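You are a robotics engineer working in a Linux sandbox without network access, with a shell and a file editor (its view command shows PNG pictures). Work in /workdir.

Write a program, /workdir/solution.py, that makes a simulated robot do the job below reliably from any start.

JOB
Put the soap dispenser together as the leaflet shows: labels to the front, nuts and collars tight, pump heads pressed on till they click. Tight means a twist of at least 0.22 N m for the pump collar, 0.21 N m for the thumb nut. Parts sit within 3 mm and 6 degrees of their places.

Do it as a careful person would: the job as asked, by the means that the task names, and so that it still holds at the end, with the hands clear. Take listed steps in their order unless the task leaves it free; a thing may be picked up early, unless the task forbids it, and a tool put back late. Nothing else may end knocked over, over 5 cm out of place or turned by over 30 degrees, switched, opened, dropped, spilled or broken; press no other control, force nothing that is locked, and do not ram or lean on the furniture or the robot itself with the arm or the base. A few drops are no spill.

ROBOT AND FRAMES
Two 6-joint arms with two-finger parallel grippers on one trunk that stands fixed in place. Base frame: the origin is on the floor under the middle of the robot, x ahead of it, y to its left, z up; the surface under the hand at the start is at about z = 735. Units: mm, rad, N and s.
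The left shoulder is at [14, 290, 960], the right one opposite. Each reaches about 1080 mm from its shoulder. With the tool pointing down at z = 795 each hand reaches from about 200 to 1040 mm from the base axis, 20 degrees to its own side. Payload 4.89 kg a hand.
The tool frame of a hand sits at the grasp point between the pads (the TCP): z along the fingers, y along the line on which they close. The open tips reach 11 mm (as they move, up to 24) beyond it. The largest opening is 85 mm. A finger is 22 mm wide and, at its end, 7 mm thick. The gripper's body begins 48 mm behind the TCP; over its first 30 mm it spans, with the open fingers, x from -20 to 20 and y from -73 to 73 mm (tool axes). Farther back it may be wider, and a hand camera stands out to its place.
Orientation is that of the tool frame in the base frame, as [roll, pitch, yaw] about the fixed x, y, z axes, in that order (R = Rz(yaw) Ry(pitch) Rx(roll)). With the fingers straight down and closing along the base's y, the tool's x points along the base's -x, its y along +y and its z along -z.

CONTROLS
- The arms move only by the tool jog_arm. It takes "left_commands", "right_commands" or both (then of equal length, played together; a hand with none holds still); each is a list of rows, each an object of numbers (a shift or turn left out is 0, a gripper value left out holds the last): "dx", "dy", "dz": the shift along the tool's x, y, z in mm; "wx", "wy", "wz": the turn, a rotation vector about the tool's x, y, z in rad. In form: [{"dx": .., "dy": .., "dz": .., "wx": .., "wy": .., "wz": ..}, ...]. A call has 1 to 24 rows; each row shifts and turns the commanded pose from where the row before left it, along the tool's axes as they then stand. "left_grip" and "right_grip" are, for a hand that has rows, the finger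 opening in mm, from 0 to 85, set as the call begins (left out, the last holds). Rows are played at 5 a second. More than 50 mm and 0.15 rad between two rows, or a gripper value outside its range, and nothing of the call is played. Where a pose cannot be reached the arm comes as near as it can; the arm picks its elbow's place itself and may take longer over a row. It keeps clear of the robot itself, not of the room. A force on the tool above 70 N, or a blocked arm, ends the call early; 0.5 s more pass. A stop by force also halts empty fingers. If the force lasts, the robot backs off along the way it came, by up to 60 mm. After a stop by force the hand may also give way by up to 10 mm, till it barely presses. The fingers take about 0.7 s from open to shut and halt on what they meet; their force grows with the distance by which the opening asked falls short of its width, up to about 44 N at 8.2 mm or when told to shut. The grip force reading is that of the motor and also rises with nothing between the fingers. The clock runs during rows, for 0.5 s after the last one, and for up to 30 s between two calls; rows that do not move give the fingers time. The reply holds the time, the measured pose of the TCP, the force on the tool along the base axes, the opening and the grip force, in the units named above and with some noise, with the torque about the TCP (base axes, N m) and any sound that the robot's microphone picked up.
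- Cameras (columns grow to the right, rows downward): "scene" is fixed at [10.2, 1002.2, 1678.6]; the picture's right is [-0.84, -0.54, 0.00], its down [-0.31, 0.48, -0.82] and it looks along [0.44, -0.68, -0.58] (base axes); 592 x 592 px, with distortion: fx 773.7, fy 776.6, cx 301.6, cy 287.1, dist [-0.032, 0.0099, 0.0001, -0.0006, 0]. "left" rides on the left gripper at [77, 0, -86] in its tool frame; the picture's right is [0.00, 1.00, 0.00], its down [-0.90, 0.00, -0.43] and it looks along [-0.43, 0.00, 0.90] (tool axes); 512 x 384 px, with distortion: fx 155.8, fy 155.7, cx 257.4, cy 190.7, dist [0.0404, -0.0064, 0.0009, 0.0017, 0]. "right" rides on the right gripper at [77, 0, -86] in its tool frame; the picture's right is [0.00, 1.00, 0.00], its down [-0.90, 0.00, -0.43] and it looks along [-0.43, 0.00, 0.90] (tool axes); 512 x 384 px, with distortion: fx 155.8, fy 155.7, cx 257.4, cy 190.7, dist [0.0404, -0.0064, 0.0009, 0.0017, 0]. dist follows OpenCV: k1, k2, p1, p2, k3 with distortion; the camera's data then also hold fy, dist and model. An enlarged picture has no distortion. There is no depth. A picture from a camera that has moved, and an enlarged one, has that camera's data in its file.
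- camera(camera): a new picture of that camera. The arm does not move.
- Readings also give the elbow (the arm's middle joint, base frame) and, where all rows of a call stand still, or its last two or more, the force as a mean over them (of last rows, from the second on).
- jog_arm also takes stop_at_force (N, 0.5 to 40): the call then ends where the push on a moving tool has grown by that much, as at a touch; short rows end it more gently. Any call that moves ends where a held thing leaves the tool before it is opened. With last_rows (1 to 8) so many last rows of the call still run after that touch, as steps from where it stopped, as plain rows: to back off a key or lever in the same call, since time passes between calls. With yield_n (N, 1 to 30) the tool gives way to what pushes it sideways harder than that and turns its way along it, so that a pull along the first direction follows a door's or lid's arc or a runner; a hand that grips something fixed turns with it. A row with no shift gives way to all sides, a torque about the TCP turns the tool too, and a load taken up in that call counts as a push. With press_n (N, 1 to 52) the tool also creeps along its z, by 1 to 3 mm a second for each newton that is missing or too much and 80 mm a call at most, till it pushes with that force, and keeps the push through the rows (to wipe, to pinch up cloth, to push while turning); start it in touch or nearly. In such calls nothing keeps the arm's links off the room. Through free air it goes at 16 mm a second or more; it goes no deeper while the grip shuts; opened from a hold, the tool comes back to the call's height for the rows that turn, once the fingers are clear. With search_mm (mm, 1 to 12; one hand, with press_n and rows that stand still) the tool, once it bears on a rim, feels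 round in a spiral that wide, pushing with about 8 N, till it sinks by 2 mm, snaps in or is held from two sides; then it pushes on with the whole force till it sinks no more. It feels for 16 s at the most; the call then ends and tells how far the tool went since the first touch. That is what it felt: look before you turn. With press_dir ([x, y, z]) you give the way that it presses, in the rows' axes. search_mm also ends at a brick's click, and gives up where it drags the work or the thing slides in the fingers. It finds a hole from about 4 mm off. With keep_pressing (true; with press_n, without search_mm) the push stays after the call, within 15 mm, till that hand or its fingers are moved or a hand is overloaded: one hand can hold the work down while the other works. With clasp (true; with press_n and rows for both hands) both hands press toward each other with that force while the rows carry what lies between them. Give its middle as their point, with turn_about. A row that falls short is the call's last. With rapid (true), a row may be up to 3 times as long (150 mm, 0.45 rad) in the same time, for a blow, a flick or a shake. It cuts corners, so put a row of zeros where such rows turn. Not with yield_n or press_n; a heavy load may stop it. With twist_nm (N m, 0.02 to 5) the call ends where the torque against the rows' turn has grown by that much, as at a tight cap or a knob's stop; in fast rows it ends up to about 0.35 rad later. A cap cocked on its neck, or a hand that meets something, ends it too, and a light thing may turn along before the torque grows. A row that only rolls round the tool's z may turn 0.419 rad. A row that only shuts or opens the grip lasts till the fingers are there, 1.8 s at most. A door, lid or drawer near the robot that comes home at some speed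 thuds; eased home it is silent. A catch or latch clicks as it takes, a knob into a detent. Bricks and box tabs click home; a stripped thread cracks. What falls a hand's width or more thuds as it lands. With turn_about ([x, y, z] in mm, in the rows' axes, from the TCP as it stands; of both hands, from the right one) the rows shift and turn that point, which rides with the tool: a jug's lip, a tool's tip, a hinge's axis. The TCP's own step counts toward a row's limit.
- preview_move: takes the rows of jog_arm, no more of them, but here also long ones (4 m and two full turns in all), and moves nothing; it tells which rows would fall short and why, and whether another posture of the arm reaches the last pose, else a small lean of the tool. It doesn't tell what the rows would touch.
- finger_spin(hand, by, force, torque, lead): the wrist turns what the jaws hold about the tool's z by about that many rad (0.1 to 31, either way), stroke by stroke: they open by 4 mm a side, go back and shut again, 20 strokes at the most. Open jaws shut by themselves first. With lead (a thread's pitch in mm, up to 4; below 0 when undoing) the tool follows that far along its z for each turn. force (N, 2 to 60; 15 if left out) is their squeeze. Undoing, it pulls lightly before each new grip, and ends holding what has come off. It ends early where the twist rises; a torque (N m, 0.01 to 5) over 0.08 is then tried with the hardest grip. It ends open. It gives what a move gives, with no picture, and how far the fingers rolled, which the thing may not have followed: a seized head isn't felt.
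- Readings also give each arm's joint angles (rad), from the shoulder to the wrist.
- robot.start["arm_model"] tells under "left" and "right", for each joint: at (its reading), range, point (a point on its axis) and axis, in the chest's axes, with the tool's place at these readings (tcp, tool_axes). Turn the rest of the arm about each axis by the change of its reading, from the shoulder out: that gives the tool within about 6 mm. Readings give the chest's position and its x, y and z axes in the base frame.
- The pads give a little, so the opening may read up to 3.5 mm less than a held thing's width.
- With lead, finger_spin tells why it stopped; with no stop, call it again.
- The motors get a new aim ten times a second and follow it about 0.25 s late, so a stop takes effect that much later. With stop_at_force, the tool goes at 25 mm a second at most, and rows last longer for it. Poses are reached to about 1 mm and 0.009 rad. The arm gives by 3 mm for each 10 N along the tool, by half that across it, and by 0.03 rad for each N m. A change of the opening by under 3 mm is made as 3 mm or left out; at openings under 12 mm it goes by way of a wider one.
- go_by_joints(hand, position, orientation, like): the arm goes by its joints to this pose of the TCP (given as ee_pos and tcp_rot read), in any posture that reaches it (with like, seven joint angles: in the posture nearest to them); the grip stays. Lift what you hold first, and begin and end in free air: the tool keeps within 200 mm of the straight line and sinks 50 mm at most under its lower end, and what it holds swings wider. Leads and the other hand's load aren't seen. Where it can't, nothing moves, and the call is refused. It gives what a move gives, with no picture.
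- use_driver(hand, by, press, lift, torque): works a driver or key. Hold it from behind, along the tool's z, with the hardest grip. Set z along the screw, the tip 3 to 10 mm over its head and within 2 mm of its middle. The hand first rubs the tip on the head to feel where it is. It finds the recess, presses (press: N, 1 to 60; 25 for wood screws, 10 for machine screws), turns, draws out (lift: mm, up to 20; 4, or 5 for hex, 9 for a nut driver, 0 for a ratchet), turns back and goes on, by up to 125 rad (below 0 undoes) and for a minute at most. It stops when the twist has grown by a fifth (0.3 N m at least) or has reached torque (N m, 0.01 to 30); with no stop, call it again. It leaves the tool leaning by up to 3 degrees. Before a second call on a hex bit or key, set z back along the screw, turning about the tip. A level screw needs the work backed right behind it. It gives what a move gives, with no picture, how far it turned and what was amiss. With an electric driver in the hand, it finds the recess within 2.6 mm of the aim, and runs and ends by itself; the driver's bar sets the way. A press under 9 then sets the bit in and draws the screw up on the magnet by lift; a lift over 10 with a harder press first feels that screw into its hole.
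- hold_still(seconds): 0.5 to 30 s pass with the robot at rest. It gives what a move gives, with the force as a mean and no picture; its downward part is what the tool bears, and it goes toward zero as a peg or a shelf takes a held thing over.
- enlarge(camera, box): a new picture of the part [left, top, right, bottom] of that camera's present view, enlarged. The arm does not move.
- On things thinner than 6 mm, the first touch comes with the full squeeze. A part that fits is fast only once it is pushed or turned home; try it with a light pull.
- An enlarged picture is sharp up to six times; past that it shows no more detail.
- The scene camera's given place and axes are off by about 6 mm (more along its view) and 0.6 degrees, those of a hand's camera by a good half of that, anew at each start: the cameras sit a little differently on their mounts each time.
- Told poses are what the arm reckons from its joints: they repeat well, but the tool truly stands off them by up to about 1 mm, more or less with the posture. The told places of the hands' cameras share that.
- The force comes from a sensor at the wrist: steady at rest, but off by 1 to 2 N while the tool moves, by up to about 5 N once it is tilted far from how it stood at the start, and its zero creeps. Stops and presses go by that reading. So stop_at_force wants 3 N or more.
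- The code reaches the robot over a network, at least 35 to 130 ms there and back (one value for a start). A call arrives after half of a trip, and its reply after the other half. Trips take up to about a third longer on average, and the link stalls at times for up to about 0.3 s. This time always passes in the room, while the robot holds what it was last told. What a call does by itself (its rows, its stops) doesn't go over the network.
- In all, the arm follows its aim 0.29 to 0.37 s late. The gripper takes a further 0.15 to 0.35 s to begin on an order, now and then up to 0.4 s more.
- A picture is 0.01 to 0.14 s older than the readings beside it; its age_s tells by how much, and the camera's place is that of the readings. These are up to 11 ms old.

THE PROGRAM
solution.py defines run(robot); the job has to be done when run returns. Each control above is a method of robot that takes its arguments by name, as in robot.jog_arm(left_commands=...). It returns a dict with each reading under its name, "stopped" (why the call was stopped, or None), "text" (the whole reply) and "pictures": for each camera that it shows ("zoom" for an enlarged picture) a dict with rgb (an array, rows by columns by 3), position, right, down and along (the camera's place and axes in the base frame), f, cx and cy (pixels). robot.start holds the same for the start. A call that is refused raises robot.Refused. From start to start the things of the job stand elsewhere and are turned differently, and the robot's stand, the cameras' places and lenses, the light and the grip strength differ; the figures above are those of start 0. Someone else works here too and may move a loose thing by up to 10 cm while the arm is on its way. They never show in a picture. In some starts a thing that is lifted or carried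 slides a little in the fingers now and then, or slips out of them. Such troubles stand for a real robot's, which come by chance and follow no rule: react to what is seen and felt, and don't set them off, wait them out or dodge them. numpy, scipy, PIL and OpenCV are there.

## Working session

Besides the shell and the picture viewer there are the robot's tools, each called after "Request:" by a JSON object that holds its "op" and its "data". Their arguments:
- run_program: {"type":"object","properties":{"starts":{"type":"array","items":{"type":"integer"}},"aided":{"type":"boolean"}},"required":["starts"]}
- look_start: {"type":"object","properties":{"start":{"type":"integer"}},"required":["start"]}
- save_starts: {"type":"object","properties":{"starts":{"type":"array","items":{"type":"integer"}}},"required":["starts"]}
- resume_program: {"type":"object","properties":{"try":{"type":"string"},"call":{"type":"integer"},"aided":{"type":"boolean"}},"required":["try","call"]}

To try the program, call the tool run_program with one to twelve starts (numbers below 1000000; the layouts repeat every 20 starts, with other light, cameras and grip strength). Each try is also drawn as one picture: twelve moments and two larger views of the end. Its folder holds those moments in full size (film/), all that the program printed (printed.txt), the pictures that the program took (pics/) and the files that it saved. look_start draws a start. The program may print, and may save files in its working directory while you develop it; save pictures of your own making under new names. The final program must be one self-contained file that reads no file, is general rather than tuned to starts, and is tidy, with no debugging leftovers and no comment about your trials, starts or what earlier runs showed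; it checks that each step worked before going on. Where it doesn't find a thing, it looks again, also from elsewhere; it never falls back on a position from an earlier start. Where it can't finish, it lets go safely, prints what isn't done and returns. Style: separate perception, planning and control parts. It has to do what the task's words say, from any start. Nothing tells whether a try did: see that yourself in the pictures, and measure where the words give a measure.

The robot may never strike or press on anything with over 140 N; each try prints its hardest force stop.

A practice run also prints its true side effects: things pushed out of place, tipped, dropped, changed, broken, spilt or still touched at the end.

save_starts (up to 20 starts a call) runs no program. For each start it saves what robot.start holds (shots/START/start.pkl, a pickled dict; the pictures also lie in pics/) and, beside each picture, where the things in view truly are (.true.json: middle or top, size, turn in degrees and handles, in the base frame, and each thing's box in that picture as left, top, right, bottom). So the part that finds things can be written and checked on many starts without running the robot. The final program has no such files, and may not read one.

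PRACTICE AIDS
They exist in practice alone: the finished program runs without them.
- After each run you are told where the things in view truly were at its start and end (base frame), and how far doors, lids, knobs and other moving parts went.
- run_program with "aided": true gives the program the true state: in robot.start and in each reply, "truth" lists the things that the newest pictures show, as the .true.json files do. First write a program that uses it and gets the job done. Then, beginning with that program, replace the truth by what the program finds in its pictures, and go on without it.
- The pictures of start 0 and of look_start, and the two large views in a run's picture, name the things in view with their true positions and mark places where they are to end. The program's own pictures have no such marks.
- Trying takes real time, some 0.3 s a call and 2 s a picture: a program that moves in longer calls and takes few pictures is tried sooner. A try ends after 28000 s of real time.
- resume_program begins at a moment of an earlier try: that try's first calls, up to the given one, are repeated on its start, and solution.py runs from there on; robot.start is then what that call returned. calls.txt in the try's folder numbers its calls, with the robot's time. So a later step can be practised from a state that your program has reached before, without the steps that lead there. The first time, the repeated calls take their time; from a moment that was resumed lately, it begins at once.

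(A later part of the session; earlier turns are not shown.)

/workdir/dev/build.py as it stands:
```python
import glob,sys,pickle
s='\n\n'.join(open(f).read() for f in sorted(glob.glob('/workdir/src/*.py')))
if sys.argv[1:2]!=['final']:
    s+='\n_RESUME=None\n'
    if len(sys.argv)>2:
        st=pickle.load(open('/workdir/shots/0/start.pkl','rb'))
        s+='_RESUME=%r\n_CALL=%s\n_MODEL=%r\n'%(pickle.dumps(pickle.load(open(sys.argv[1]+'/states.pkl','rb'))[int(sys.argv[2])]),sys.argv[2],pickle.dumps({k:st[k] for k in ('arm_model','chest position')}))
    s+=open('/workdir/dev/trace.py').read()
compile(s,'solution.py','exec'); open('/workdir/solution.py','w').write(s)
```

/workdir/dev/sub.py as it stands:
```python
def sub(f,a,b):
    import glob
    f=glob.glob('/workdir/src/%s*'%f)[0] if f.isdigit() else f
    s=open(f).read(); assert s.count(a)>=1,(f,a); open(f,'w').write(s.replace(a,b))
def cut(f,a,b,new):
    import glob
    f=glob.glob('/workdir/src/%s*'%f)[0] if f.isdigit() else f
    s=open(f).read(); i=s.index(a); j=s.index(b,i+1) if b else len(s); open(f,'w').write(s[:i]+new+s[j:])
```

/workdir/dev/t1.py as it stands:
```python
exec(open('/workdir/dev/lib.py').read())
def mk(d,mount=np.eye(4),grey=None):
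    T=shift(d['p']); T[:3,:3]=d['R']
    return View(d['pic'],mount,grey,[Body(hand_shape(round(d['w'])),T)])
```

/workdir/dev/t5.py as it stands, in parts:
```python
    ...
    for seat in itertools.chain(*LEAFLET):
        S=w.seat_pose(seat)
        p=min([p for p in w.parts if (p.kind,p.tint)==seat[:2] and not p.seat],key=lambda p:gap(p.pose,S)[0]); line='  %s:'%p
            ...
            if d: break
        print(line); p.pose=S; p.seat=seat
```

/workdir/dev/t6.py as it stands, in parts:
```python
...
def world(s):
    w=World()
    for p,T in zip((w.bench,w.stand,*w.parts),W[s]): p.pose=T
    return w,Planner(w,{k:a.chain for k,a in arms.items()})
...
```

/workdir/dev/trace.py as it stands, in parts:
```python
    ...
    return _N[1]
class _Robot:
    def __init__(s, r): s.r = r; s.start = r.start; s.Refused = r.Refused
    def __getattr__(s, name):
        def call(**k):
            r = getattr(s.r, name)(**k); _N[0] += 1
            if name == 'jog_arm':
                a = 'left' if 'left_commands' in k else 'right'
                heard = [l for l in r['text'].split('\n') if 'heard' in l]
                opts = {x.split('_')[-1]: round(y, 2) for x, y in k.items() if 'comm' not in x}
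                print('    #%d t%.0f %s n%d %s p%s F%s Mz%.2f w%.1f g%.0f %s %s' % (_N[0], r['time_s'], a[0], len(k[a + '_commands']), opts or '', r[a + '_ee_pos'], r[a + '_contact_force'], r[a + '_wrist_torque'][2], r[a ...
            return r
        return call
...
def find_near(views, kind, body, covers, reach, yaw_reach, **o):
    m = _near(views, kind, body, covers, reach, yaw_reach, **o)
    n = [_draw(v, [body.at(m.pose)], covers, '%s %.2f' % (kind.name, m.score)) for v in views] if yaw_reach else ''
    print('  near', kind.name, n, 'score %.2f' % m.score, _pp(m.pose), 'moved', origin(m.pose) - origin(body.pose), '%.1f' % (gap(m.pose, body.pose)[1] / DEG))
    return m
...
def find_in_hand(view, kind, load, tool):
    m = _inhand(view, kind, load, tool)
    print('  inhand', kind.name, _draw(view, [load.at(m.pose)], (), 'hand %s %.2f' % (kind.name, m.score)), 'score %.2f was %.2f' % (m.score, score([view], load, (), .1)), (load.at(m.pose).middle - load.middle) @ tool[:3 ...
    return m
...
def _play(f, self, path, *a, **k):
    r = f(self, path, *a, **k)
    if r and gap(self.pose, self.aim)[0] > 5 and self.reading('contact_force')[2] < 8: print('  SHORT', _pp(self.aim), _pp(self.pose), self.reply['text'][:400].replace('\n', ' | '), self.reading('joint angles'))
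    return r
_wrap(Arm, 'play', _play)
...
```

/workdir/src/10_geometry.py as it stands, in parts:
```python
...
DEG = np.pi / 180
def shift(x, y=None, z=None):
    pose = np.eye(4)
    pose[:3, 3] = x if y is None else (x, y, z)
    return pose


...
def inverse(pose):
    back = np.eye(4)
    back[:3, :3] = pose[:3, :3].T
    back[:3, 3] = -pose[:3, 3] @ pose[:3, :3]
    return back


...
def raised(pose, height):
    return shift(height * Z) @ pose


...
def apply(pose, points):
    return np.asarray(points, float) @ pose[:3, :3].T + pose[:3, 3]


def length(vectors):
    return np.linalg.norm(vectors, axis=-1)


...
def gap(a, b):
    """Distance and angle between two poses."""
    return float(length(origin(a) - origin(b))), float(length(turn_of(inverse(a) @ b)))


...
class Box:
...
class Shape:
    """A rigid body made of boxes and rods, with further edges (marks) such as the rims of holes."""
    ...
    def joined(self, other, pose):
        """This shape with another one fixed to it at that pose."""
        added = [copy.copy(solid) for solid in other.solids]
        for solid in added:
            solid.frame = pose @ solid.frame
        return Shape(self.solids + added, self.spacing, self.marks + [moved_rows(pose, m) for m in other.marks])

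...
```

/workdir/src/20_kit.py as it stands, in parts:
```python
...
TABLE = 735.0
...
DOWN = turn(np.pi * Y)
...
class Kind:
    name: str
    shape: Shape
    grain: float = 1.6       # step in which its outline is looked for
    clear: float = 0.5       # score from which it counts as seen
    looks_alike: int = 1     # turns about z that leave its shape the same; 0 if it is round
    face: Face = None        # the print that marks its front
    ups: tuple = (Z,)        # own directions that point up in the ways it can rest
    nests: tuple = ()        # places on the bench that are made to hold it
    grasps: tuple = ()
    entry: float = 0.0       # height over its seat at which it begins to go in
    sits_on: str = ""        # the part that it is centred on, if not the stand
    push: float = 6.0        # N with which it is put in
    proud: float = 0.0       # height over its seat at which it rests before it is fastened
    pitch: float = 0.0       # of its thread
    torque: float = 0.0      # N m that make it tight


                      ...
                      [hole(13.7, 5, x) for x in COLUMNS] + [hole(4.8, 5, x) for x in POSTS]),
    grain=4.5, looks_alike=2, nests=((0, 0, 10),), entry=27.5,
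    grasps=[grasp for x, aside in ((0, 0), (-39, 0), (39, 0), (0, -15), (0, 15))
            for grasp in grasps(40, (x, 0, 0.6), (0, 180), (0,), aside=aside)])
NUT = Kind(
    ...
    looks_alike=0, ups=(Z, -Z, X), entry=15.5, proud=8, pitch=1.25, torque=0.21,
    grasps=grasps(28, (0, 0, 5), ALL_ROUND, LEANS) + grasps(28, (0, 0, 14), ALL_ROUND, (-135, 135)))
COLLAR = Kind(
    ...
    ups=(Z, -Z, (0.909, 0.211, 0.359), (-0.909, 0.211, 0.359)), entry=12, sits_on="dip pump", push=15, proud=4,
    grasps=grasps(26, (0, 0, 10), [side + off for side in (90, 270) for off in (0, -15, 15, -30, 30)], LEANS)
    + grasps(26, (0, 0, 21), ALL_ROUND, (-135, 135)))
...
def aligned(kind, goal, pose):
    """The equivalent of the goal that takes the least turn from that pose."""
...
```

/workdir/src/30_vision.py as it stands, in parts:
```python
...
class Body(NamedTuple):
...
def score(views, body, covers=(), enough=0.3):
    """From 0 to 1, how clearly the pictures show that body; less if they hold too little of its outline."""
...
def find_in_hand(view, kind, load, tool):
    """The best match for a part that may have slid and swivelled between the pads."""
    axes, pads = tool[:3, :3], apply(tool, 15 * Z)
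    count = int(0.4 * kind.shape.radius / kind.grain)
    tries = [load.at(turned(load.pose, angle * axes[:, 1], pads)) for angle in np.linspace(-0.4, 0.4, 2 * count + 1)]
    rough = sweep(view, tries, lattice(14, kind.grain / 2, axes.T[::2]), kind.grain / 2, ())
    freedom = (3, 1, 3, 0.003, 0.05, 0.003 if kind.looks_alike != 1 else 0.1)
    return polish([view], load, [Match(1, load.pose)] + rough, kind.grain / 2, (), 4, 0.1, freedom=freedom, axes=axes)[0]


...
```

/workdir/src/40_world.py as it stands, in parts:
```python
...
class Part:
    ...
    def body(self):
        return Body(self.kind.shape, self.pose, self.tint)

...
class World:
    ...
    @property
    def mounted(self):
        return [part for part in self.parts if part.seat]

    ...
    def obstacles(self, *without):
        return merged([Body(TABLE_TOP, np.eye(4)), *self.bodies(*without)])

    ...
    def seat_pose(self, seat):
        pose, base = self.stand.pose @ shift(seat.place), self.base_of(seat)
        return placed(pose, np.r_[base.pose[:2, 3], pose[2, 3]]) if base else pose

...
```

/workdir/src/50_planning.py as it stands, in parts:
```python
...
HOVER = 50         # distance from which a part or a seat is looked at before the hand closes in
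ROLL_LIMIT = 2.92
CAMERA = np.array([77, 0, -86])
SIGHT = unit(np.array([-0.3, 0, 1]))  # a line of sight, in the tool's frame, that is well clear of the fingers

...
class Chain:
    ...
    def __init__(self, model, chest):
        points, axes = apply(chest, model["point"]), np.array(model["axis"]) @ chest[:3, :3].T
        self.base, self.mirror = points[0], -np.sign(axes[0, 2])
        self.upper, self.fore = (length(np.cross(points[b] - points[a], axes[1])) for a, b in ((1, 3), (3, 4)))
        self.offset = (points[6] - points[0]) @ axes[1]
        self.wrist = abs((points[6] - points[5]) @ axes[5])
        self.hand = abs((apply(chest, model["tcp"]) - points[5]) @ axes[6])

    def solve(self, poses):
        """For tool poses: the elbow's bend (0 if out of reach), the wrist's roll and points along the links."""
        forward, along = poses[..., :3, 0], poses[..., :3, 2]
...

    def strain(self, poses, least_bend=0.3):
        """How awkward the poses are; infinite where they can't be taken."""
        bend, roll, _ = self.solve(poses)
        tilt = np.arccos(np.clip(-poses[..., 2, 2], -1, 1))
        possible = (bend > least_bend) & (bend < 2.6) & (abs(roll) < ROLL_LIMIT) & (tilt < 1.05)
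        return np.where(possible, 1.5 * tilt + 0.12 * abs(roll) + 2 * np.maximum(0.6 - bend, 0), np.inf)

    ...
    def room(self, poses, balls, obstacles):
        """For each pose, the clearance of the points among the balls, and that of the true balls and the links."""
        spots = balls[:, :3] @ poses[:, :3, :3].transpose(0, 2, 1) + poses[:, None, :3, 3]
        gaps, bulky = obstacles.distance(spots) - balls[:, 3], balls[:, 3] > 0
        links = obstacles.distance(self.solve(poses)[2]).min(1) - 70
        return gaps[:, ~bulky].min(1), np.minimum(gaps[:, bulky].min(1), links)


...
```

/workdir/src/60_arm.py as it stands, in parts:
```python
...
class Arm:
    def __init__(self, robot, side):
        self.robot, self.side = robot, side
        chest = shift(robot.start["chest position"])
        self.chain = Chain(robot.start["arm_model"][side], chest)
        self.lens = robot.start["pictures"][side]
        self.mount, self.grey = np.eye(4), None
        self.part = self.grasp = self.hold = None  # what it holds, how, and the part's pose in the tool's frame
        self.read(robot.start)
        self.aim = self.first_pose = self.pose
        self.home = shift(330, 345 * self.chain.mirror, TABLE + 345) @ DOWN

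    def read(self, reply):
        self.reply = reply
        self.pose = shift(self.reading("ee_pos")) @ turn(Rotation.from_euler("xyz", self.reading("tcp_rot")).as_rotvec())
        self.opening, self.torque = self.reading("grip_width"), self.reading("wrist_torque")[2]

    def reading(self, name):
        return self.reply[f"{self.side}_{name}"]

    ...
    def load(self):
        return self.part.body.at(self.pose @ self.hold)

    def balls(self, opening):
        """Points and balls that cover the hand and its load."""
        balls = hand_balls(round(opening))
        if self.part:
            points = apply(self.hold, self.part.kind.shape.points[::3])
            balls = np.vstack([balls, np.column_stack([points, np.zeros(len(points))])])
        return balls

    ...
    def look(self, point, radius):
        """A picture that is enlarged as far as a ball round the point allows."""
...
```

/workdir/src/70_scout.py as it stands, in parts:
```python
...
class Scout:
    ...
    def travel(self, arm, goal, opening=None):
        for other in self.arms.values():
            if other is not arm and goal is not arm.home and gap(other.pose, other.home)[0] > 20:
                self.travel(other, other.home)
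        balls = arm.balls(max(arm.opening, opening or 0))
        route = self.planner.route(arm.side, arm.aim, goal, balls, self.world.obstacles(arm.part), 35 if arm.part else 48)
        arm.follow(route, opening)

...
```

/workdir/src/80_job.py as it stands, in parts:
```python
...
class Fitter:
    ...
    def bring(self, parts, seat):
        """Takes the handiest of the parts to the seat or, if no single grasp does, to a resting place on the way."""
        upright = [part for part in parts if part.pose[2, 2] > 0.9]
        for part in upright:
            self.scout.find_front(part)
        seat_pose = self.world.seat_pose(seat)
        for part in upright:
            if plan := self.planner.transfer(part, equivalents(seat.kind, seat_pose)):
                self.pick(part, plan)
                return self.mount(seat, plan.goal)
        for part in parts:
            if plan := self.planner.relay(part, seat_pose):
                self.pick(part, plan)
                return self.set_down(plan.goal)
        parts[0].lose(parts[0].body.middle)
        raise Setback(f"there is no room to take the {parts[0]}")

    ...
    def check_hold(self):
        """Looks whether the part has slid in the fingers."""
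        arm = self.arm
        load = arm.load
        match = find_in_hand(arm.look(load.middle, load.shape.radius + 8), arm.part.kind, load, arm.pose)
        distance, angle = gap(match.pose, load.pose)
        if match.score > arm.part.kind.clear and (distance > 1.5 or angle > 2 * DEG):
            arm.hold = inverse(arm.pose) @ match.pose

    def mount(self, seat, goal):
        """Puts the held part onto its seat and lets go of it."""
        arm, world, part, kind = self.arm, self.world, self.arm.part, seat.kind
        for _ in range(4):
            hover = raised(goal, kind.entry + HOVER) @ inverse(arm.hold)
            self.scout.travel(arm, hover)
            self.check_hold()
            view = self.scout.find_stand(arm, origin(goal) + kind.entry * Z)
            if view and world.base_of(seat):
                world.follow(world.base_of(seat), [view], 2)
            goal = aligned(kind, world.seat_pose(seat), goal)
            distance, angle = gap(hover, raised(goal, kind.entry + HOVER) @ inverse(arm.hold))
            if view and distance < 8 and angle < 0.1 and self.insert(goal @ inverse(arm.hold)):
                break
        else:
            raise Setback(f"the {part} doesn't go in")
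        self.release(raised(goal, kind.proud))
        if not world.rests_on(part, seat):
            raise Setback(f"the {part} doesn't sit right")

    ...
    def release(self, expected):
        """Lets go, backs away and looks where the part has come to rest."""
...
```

View /workdir/viz/a.png

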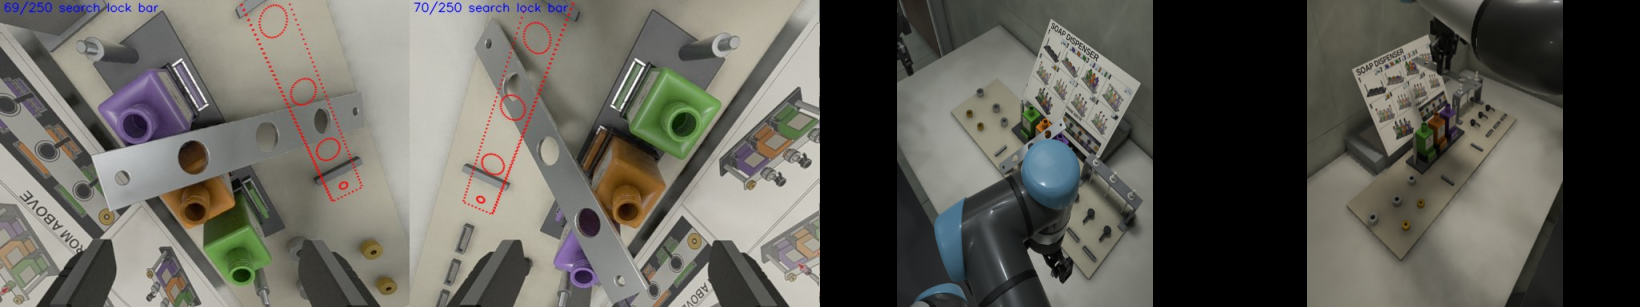

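```bash
cd /workdir && cat > /tmp/e.py <<'E'
exec(open('/workdir/dev/sub.py').read())
sub('20','''entry=27.5,
    grasps=[grasp for x, aside in ((0, 0), (-39, 0), (39, 0), (0, -15), (0, 15))
            for grasp in grasps(40, (x, 0, 0.6), (0, 180), (0,), aside=aside)])''','''entry=27.5, peek=110, fall=6.5,
    grasps=[grasp for x, aside in ((0, 0), (-39, 0), (39, 0), (0, -15), (0, 15)) for tips, cost in ((-6, 0), (1, 6))
            for grasp in grasps(40, (x, 0, tips), (0, 180), (0,), cost=cost, aside=aside)])''')
sub('20','''    push: float = 6.0 ''','''    peek: float = 0.0        # how far aside it has to be held for the seat to be seen past it
    fall: float = 0.0        # height over its seat at which the fingers have to let go
    push: float = 6.0 ''')
sub('20','grasps(28, (0, 0, 5), ALL','grasps(28, (0, 0, 2.5), ALL')
sub('20','grasps(26, (0, 0, 10), [side','grasps(26, (0, 0, 6), [side')
sub('50','''        self.hand = abs((apply(chest, model["tcp"]) - points[5]) @ axes[6])
''','''        self.hand = abs((apply(chest, model["tcp"]) - points[5]) @ axes[6])
        self.home = shift(HOME * (1, self.mirror, 1)) @ DOWN
        self.other_arm = Shape([Box((HOME + (-260, 40, 270)) * (1, -self.mirror, 1), (640, 240, 600))])
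''')
sub('50','''        gaps, bulky = obstacles.distance(spots)''','''        obstacles = obstacles.joined(self.other_arm, np.eye(4))
        gaps, bulky = obstacles.distance(spots)''')
sub('50','''        obstacles = obstacles.joined(self.other_arm, np.eye(4))
        gaps, bulky = obstacles.distance(spots) - balls[:, 3], balls[:, 3] > 0
        links = obstacles.distance(self.solve(poses)[2]).min(1) - 70
        return gaps[:, ~bulky].min(1), np.minimum(gaps[:, bulky].min(1), links)''','''        gaps, links = (np.minimum(obstacles.distance(points), self.other_arm.distance(points))
                       for points in (spots, self.solve(poses)[2]))
        gaps, bulky = gaps - balls[:, 3], balls[:, 3] > 0
        return gaps[:, ~bulky].min(1), np.minimum(gaps[:, bulky].min(1), links.min(1) - 70)''')
sub('50','ROLL_LIMIT = 2.92\n','ROLL_LIMIT = 2.92\nHOME = np.array([330, 345, TABLE + 345])  # of the left hand; a hand waits there while the other one works\n')
sub('60','''        self.home = shift(330, 345 * self.chain.mirror, TABLE + 345) @ DOWN
''','')
sub('70','arm.home and gap(other.pose, other.home)[0] > 20:\n                self.travel(other, other.home)','arm.chain.home and gap(other.pose, other.chain.home)[0] > 20:\n                self.travel(other, other.chain.home)')
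sub('80','arm.home','arm.chain.home')
sub('80','seat_pose = self.world.seat_pose(seat)\n','seat_pose = raised(self.world.seat_pose(seat), seat.kind.fall)\n')
sub('80','< 3:\n                return\n','< 5:\n                return\n')
cut('80','        match = find_in_hand(','    def mount','''        view = arm.look(load.middle, load.shape.radius + 8)
        match = find_in_hand(view, arm.part.kind, load, arm.pose)
        distance, angle = gap(match.pose, load.pose)
        if match.score > max(arm.part.kind.clear, score([view], load, (), 0.1) + 0.1) and (distance > 2.5 or angle > 3 * DEG):
            arm.hold = inverse(arm.pose) @ match.pose

''')
sub('80','''            self.scout.travel(arm, hover)
            self.check_hold()''','''            self.scout.travel(arm, shift(-kind.peek * X) @ hover)
            self.check_hold()''')
sub('80','goal = aligned(kind, world.seat_pose(seat), goal)','goal = raised(aligned(kind, world.seat_pose(seat), goal), kind.fall)')
sub('80','self.release(raised(goal, kind.proud))','self.release(raised(goal, kind.proud - kind.fall))')
sub('30','freedom = (3, 1, 3,','freedom = (3, 0.1, 3,')
T='/workdir/dev/trace.py'
sub(T,"self.reply['text'][:400].replace('\\n', ' | ')","[l for l in self.reply['text'].split('\\n') if not l.startswith(('left_', 'right_', 'time_s', 'chest'))]")
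sub(T," and self.reading('contact_force')[2] < 8: print('  SHORT'"," and len(path) > 2: print('  SHORT'")
sub(T,"_N[0] += 1\n","_N[0] += 1\n            if name == 'enlarge': _TRUTH[:] = (lambda t: t['things'] if isinstance(t, dict) else t)(r.get('truth') or []) + (_TRUTH if _LAST[0] == 'enlarge' else [])\n            _LAST[0] = name\n")
sub(T,"class _Robot:","""_TRUTH = []; _LAST = ['']
def _true(kind, b):
    c = [t for t in _TRUTH if kind.name.split()[-1] in t['name'].split()[-1]]
    if not c: return ''
    t = min(c, key=lambda t: length(t['centre'] - b.middle))
    return 'TRUE d%s yaw %s tilt %s' % (t['centre'] - b.middle, t['yaw'], t['tilt'])
class _Robot:""")
sub(T,"(gap(m.pose, body.pose)[1] / DEG))","(gap(m.pose, body.pose)[1] / DEG), _true(kind, Body(kind.shape, m.pose)))")
sub(T,"@ tool[:3, :3] / DEG)","@ tool[:3, :3] / DEG, _true(kind, load))")
E
python3 /tmp/e.py; sed -i 's/S=w.seat_pose(seat)$/S=raised(w.seat_pose(seat),seat.kind.fall)/; s/p.pose=S; p.seat/p.pose=w.seat_pose(seat); p.seat/' dev/t5.py; python3 dev/t5.py 101 114 100| grep -E "bottle|bar|NO" | cut -c1-260; python3 dev/build.py
```

```text
  green bottle: [relay(615.3 483.2 735.0 | yaw 120.0 tilt 0.0) left w54 tilt 55/35 roll 1.0/0.2 cost 6.5 23 rows z900 2.4s] [direct left w24 tilt 0/0 roll -0.9/-0.6 cost 1.0 23 rows z1053 0.2s]
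  orange bottle: [direct left w24 tilt 0/0 roll 0.9/-1.2 cost 1.0 24 rows z1033 0.1s]
  purple bottle: [relay(525.3 258.2 735.0 | yaw 150.0 tilt 0.0) right w54 tilt 55/35 roll -2.4/-0.2 cost 6.1 NOROUTE 2.3s] [direct left w24 tilt 0/0 roll -0.2/-1.0 cost 0.9 15 rows z1053 0.3s]
  lock bar: [direct right w40 tilt 0/0 roll -1.1/-1.2 cost 5.9 9 rows z965 0.0s]
  green bottle: [direct left w24 tilt 0/0 roll -0.0/-0.9 cost 0.9 19 rows z1053 0.2s]
  orange bottle: [direct left w24 tilt 0/0 roll 0.1/-1.3 cost 0.9 22 rows z1053 0.2s]
  purple bottle: [direct left w24 tilt 0/0 roll -1.1/-0.7 cost 1.0 16 rows z1053 0.2s]
  lock bar: [direct left w40 tilt 0/0 roll -1.3/-1.3 cost 1.7 11 rows z965 0.0s]
  green bottle: [direct left w24 tilt 0/0 roll -1.0/-0.6 cost 1.0 14 rows z1053 0.2s]
  orange bottle: [relay(503.2 401.6 735.0 | yaw 180.0 tilt 0.0) left w24 tilt 52/45 roll 0.1/1.0 cost 9.5 17 rows z950 1.1s] [direct left w24 tilt 0/0 roll -0.3/2.1 cost 1.0 22 rows z1053 0.2s]
  purple bottle: [relay(653.2 431.6 735.0 | yaw -60.0 tilt 0.0) left w54 tilt 55/35 roll 0.8/0.3 cost 6.5 20 rows z900 1.5s] [direct left w24 tilt 0/0 roll -0.8/-0.4 cost 1.0 24 rows z1053 0.2s]
  lock bar: [direct left w40 tilt 0/0 roll -0.9/-1.0 cost 1.7 11 rows z965 0.0s]
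```

```bash
cd /workdir && cat > /tmp/e.py <<'E'
exec(open('/workdir/dev/sub.py').read())
sub('50','''        possible = (bend > least_bend) & (bend < 2.6) & (abs(roll) < ROLL_LIMIT) & (tilt < 1.05)
''','''        own_side = self.mirror * poses[..., 1, 3] > np.minimum(300 - 0.9 * poses[..., 0, 3], -20)
        possible = (bend > 0.3) & (bend < 2.6) & (abs(roll) < ROLL_LIMIT) & (tilt < 1.05) & own_side
''')
sub('50','poses, least_bend=0.3)','poses)')
E
python3 /tmp/e.py; python3 dev/t5.py 101 108 110 115| grep -E "relay|bar|NO" | cut -c1-360; python3 dev/build.py
```

```text
  green bottle: [relay(615.3 483.2 735.0 | yaw 120.0 tilt 0.0) left w54 tilt 55/35 roll 1.0/0.2 cost 6.5 23 rows z900 2.4s] [direct left w24 tilt 0/0 roll -0.9/-0.6 cost 1.0 23 rows z1053 0.2s]
  purple bottle: [relay(576.8 168.2 762.0 | yaw -90.0 tilt 90.0) left w54 tilt 0/0 roll 0.0/0.2 cost 10.7 12 rows z922 1.2s] [relay(510.3 138.2 735.0 | yaw 180.0 tilt 0.0) left w54 tilt 45/45 roll 0.3/-0.8 cost 5.8 20 rows z899 2.1s] [direct left w24 tilt 0/0 roll 0.3/-1.3 cost 0.9 17 rows z1013 0.2s]
  lock bar: [direct right w40 tilt 0/0 roll -1.1/-1.2 cost 5.9 9 rows z965 0.0s]
  orange bottle: [relay(870.7 379.6 762.0 | yaw 48.4 tilt 90.0) left w54 tilt 0/0 roll 0.1/1.9 cost 11.4 15 rows z845 1.0s] [relay(822.4 437.1 735.0 | yaw 0.0 tilt 0.0) left w54 tilt 55/35 roll 1.6/-0.2 cost 6.5 24 rows z900 1.7s] [direct left w24 tilt 0/0 roll 0.1/-1.0 cost 0.9 19 rows z1053 0.2s]
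  purple bottle: [relay(374.8 418.9 762.0 | yaw 120.0 tilt 90.0) left w54 tilt 0/0 roll 2.2/0.1 cost 11.1 20 rows z845 1.1s] [relay(432.4 362.1 735.0 | yaw 0.0 tilt 0.0) left w54 tilt 55/35 roll 0.0/-2.2 cost 6.3 24 rows z922 1.7s] [direct left w24 tilt 0/0 roll 0.1/-0.9 cost 0.9 22 rows z1053 0.2s]
  lock bar: [direct right w40 tilt 0/0 roll -1.0/-1.1 cost 1.7 11 rows z965 0.1s]
  lock bar: [direct right w40 tilt 0/0 roll -1.0/-1.1 cost 1.7 11 rows z965 0.1s]
  green bottle: [relay(957.6 447.8 762.0 | yaw -90.0 tilt 90.0) left w54 tilt 0/0 roll 2.7/-0.2 cost 11.3 23 rows z845 1.2s] [relay(876.1 447.8 735.0 | yaw 0.0 tilt 0.0) left w54 tilt 35/55 roll -0.2/0.9 cost 6.6 23 rows z897 1.1s] [direct left w24 tilt 0/0 roll 0.1/-1.1 cost 0.9 19 rows z1053 0.2s]
  lock bar: [direct right w40 tilt 0/0 roll -1.0/-1.1 cost 1.7 11 rows z965 0.1s]
```

Request:
{"op": "run_program", "data": {"starts": [5,101,104], "aided": true}}

```text
start 5: the program ran to its end; ended at 727 s after 372 calls; force stops 0; side effects: none; picture: runs/016_start5/film.png
truly, at the start (base frame, mm): dispenser stand middle [691.0, -14.0, 816.0], turned -90.0 degrees; green dispenser bottle middle [699.0, 280.0, 813.0], turned -15.0 degrees; dip pump middle [732.0, -239.0, 828.0], turned -90.0 degrees; green name tag middle [553.0, -390.0, 764.0], turned -90.0 degrees; orange dispenser bottle middle [738.0, 356.0, 813.0], turned 2.0 degrees; dip pump middle [733.0, -314.0, 828.0], turned -90.0 degrees; orange name tag middle [552.0, -240.0, 764.0], turned -90.0 degrees; purple dispenser bottle middle [725.0, 199.0, 813.0], turned -90.0 degrees; dip pump middle [733.0, -389.0, 828.0], turned -90.0 degrees; purple name tag middle [553.0, -315.0, 764.0], turned -90.0 degrees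; lock bar middle [551.0, -15.0, 759.0], turned -90.0 degrees; pump collar middle [634.0, 284.0, 757.0], turned -90.0 degrees; pump head middle [632.0, -239.0, 758.0], turned -90.0 degrees; pump collar middle [648.0, 381.0, 757.0], turned -5.0 degrees; pump head middle [632.0, -314.0, 758.0], turned -90.0 degrees; pump collar middle [654.0, 188.0, 757.0], turned 134.0 degrees
truly, at the end (base frame, mm): dispenser stand middle [691.0, -14.0, 816.0], turned -90.0 degrees; green dispenser bottle middle [696.0, 64.0, 825.0], turned -90.0 degrees; dip pump middle [732.0, -239.0, 828.0], turned -90.0 degrees; green name tag middle [657.0, 63.0, 776.0], turned -90.0 degrees; orange dispenser bottle middle [695.0, -14.0, 825.0], turned -89.0 degrees; dip pump middle [733.0, -314.0, 828.0], turned -90.0 degrees; orange name tag middle [658.0, -14.0, 776.0], turned -90.0 degrees; purple dispenser bottle middle [696.0, -92.0, 825.0], turned -90.0 degrees; dip pump middle [733.0, -389.0, 828.0], turned -90.0 degrees; purple name tag middle [658.0, -92.0, 776.0], turned -90.0 degrees; lock bar middle [695.0, -14.0, 867.0], turned -89.0 degrees; pump collar middle [634.0, 284.0, 757.0], turned -90.0 degrees; pump head middle [632.0, -239.0, 758.0], turned -90.0 degrees; pump collar middle [648.0, 381.0, 757.0], turned -5.0 degrees; pump head middle [632.0, -314.0, 758.0], turned -90.0 degrees; pump collar middle [654.0, 188.0, 757.0], turned 134.0 degrees
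................................................................................................................................................................................................................................................................................................................................................................................................................................................................................................................................................................................................................................................................................................................................................................................................................................................................................................................................................................................................................................................................................................................................................................................................................................................................................................................................................................................................................................................................................................................................................................................................................................................................................................................................................................................................................................................................................................................................................................................................................................................................................................................................................................................................................................................................................................................................................................................................................................................................................................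...................................................................................................

start 101: the program ran to its end; ended at 2040 s after 1109 calls; force stops 0; side effects: sd head2 is still touched; picture: runs/016_start101/film.png
truly, at the start (base frame, mm): dispenser stand middle [750.0, 28.0, 816.0], turned 92.0 degrees; green dispenser bottle middle [623.0, 511.0, 762.0], turned -63.0 degrees; dip pump middle [840.0, -207.0, 828.0], turned -90.0 degrees; green name tag middle [660.0, -357.0, 764.0], turned -90.0 degrees; orange dispenser bottle middle [861.0, 339.0, 813.0], turned -128.0 degrees; dip pump middle [840.0, -282.0, 828.0], turned -90.0 degrees; orange name tag middle [660.0, -207.0, 764.0], turned -90.0 degrees; purple dispenser bottle middle [516.0, 310.0, 762.0], turned -176.0 degrees; dip pump middle [840.0, -357.0, 828.0], turned -90.0 degrees; purple name tag middle [660.0, -282.0, 764.0], turned -90.0 degrees; lock bar middle [660.0, 18.0, 759.0], turned -90.0 degrees; pump collar middle [745.0, 316.0, 757.0], turned -90.0 degrees; pump head middle [739.0, -207.0, 758.0], turned -90.0 degrees; pump collar middle [745.0, 401.0, 757.0], turned -90.0 degrees; pump head middle [739.0, -282.0, 758.0], turned -90.0 degrees; pump collar middle [745.0, 231.0, 757.0], turned -90.0 degrees
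truly, at the end (base frame, mm): dispenser stand middle [750.0, 28.0, 816.0], turned 92.0 degrees; green dispenser bottle middle [748.0, -50.0, 825.0], turned 91.0 degrees; dip pump middle [748.0, -50.0, 851.0], turned -74.0 degrees; green name tag middle [786.0, -49.0, 776.0], turned 90.0 degrees; orange dispenser bottle middle [746.0, 28.0, 825.0], turned 91.0 degrees; dip pump middle [745.0, 28.0, 851.0], turned -59.0 degrees; orange name tag middle [783.0, 30.0, 776.0], turned 91.0 degrees; purple dispenser bottle middle [743.0, 106.0, 825.0], turned 90.0 degrees; dip pump middle [743.0, 107.0, 851.0], turned -71.0 degrees; purple name tag middle [781.0, 107.0, 776.0], turned 92.0 degrees; lock bar middle [745.0, 29.0, 867.0], turned -88.0 degrees; pump collar middle [746.0, 28.0, 888.0], turned -111.0 degrees; pump head middle [763.0, -49.0, 927.0], turned 92.0 degrees; pump collar middle [743.0, 106.0, 888.0], turned -156.0 degrees; pump head middle [761.0, 29.0, 927.0], turned 93.0 degrees; pump collar middle [748.0, -50.0, 888.0], turned 171.0 degrees
.........................................................................................................................................................................................................................................................................................................................................................................................................................................................................................................................................................................................................................................................................................................................................................................................................................................................................................................................................................................................................................................................................................................................................................................................................................................................................................................................................................................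..........................................................................................................................................................................................................................................................................................................................................................................................................................................................................................................................................................................................................................................................................................................................................................................................................................................................................................................................................................................................................................................................................................................................................................................................................................

start 104: the program ran to its end; ended at 451 s after 339 calls; force stops 0; side effects: none; picture: runs/016_start104/film.png
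truly, at the start (base frame, mm): dispenser stand middle [699.0, 38.0, 816.0], turned -91.0 degrees; green dispenser bottle middle [786.0, 302.0, 813.0], turned 39.0 degrees; dip pump middle [734.0, -188.0, 828.0], turned -91.0 degrees; green name tag middle [551.0, -334.0, 764.0], turned -91.0 degrees; orange dispenser bottle middle [721.0, 412.0, 813.0], turned 16.0 degrees; dip pump middle [732.0, -263.0, 828.0], turned -91.0 degrees; orange name tag middle [554.0, -184.0, 764.0], turned -91.0 degrees; purple dispenser bottle middle [591.0, 245.0, 813.0], turned -105.0 degrees; dip pump middle [731.0, -338.0, 828.0], turned -91.0 degrees; purple name tag middle [552.0, -259.0, 764.0], turned -91.0 degrees; lock bar middle [559.0, 41.0, 759.0], turned -91.0 degrees; pump collar middle [651.0, 337.0, 757.0], turned -91.0 degrees; pump head middle [633.0, -186.0, 758.0], turned -91.0 degrees; pump collar middle [653.0, 422.0, 757.0], turned -91.0 degrees; pump head middle [632.0, -261.0, 758.0], turned -91.0 degrees; pump collar middle [663.0, 249.0, 757.0], turned 167.0 degrees
truly, at the end (base frame, mm): dispenser stand middle [699.0, 38.0, 816.0], turned -91.0 degrees; green dispenser bottle middle [786.0, 302.0, 813.0], turned 39.0 degrees; dip pump middle [734.0, -188.0, 828.0], turned -91.0 degrees; green name tag middle [668.0, 117.0, 776.0], turned -91.0 degrees; orange dispenser bottle middle [704.0, 38.0, 825.0], turned -93.0 degrees; dip pump middle [732.0, -263.0, 828.0], turned -91.0 degrees; orange name tag middle [666.0, 39.0, 776.0], turned -90.0 degrees; purple dispenser bottle middle [703.0, -40.0, 825.0], turned -92.0 degrees; dip pump middle [730.0, -338.0, 828.0], turned -91.0 degrees; purple name tag middle [664.0, -39.0, 776.0], turned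 -91.0 degrees; lock bar middle [559.0, 41.0, 759.0], turned -91.0 degrees; pump collar middle [651.0, 337.0, 757.0], turned -91.0 degrees; pump head middle [633.0, -186.0, 758.0], turned -91.0 degrees; pump collar middle [653.0, 422.0, 757.0], turned -91.0 degrees; pump head middle [632.0, -261.0, 758.0], turned -91.0 degrees; pump collar middle [663.0, 249.0, 757.0], turned 167.0 degrees
.......................................................................................................................................................................................................................................................................................................................................................................................................................................................................................................................................................................................................................................................................................................................................................................................................................................................................................................................................................................................................................................................................................................................................................................................................................................................................................................................................................................................................................................................................................................................................................................................................................................................................................................................................................................................................................................................................................................................................................................................................................................................................................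............................................................................................................................................................................................................................................................................................................................................................................................................................................................................................................
```

```bash
cd /workdir; for s in 5 101 104; do echo == $s; grep -nE "SHORT|Trying|Giving|Error|heard|final|^real" runs/016_start$s/printed.txt | cut -c1-300 | awk -F: '{k=$0; sub(/^[0-9]+:/,"",k); if(k!=p) print; p=k}' | head -36; done
```

```text
== 5
312:   final height 0.45381583669552583
325:Trying again: the fingers didn't get hold of the thumb nut.
330:Trying again: the thumb nut isn't where it should be.
413:   final height 0.40288874168834354
421:Giving up: row 3 steps farther than a row can; nothing moved.
424:  SHORT (330.0 345.0 1080.0 yaw 180.0 tilt 180.0) (324.5 341.0 1079.2 yaw -179.4 tilt 179.8) ["left joints allow a turn about the tool's z of: [2.793, -3.142]"] [-0.215, -0.627, 0.0, 2.152, 1.524, 1.573, -0.206]
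426:real 1241
== 101
365:   final height 0.41396705738236506
371:  SHORT (660.3 358.3 823.2 yaw 180.0 tilt 180.0) (654.8 356.8 822.4 yaw -179.2 tilt 179.8) ["left joints allow a turn about the tool's z of: [2.793, -3.142]"] [-0.122, 0.489, 0.0, 1.845, 2.335, 1.567, -0.108]
437:   final height 0.45603554086369513
445:  SHORT (330.0 345.0 1080.0 yaw 180.0 tilt 180.0) (327.6 339.7 1079.5 yaw -179.1 tilt 179.6) ["left joints allow a turn about the tool's z of: [2.793, -3.142]"] [-0.213, -0.623, 0.0, 2.152, 1.532, 1.566, -0.199]
571:   final height 0.17378719381315477
578:  SHORT (745.7 316.2 823.2 yaw 180.0 tilt 180.0) (739.4 316.5 823.6 yaw -179.0 tilt 179.8) ["left joints allow a turn about the tool's z of: [2.967, -2.967]"] [-0.045, 0.653, 0.0, 1.55, 2.201, 1.571, -0.028]
629:   final height 0.176027729486691
635:  SHORT (745.9 401.6 823.2 yaw -165.0 tilt 180.0) (739.9 401.7 823.5 yaw -164.0 tilt 179.8) ["left joints allow a turn about the tool's z of: [3.142, -2.967]"] [-0.171, 0.637, 0.0, 1.58, 2.22, 1.573, 0.108]
688:   final height 0.14326307890360113
713:  SHORT (746.5 -49.1 945.6 yaw -28.1 tilt 180.0) (747.7 -49.6 951.8 yaw -28.4 tilt 179.7) ["right joints allow a turn about the tool's z of: [5.236, -0.698]"] [0.323, 0.737, 0.0, 1.045, 1.785, 1.574, -2.323]
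730:    #639 t1294 r n2  p[748.4, -49.7, 962.8] F[-0.2, 0.1, 18.0] Mz0.03 w0.0 g31  ['heard: snap']
756:  SHORT (743.9 28.7 946.0 yaw -27.4 tilt 180.0) (745.2 28.2 952.3 yaw -27.9 tilt 179.5) ["right joints allow a turn about the tool's z of: [5.236, -0.698]"] [0.415, 0.843, 0.0, 0.855, 1.707, 1.573, -2.241]
775:    #678 t1354 r n2  p[743.7, 28.9, 962.4] F[-2.8, -2.0, 27.2] Mz0.04 w0.0 g32  ['heard: snap']
799:Trying again: the stand can't be made out.
1267:Giving up: the pump head doesn't go on.
1271:real 3073
== 104
143:Trying again: the front of the green bottle can't be made out.
399:Giving up: the bottle doesn't go on.
403:real 711
```

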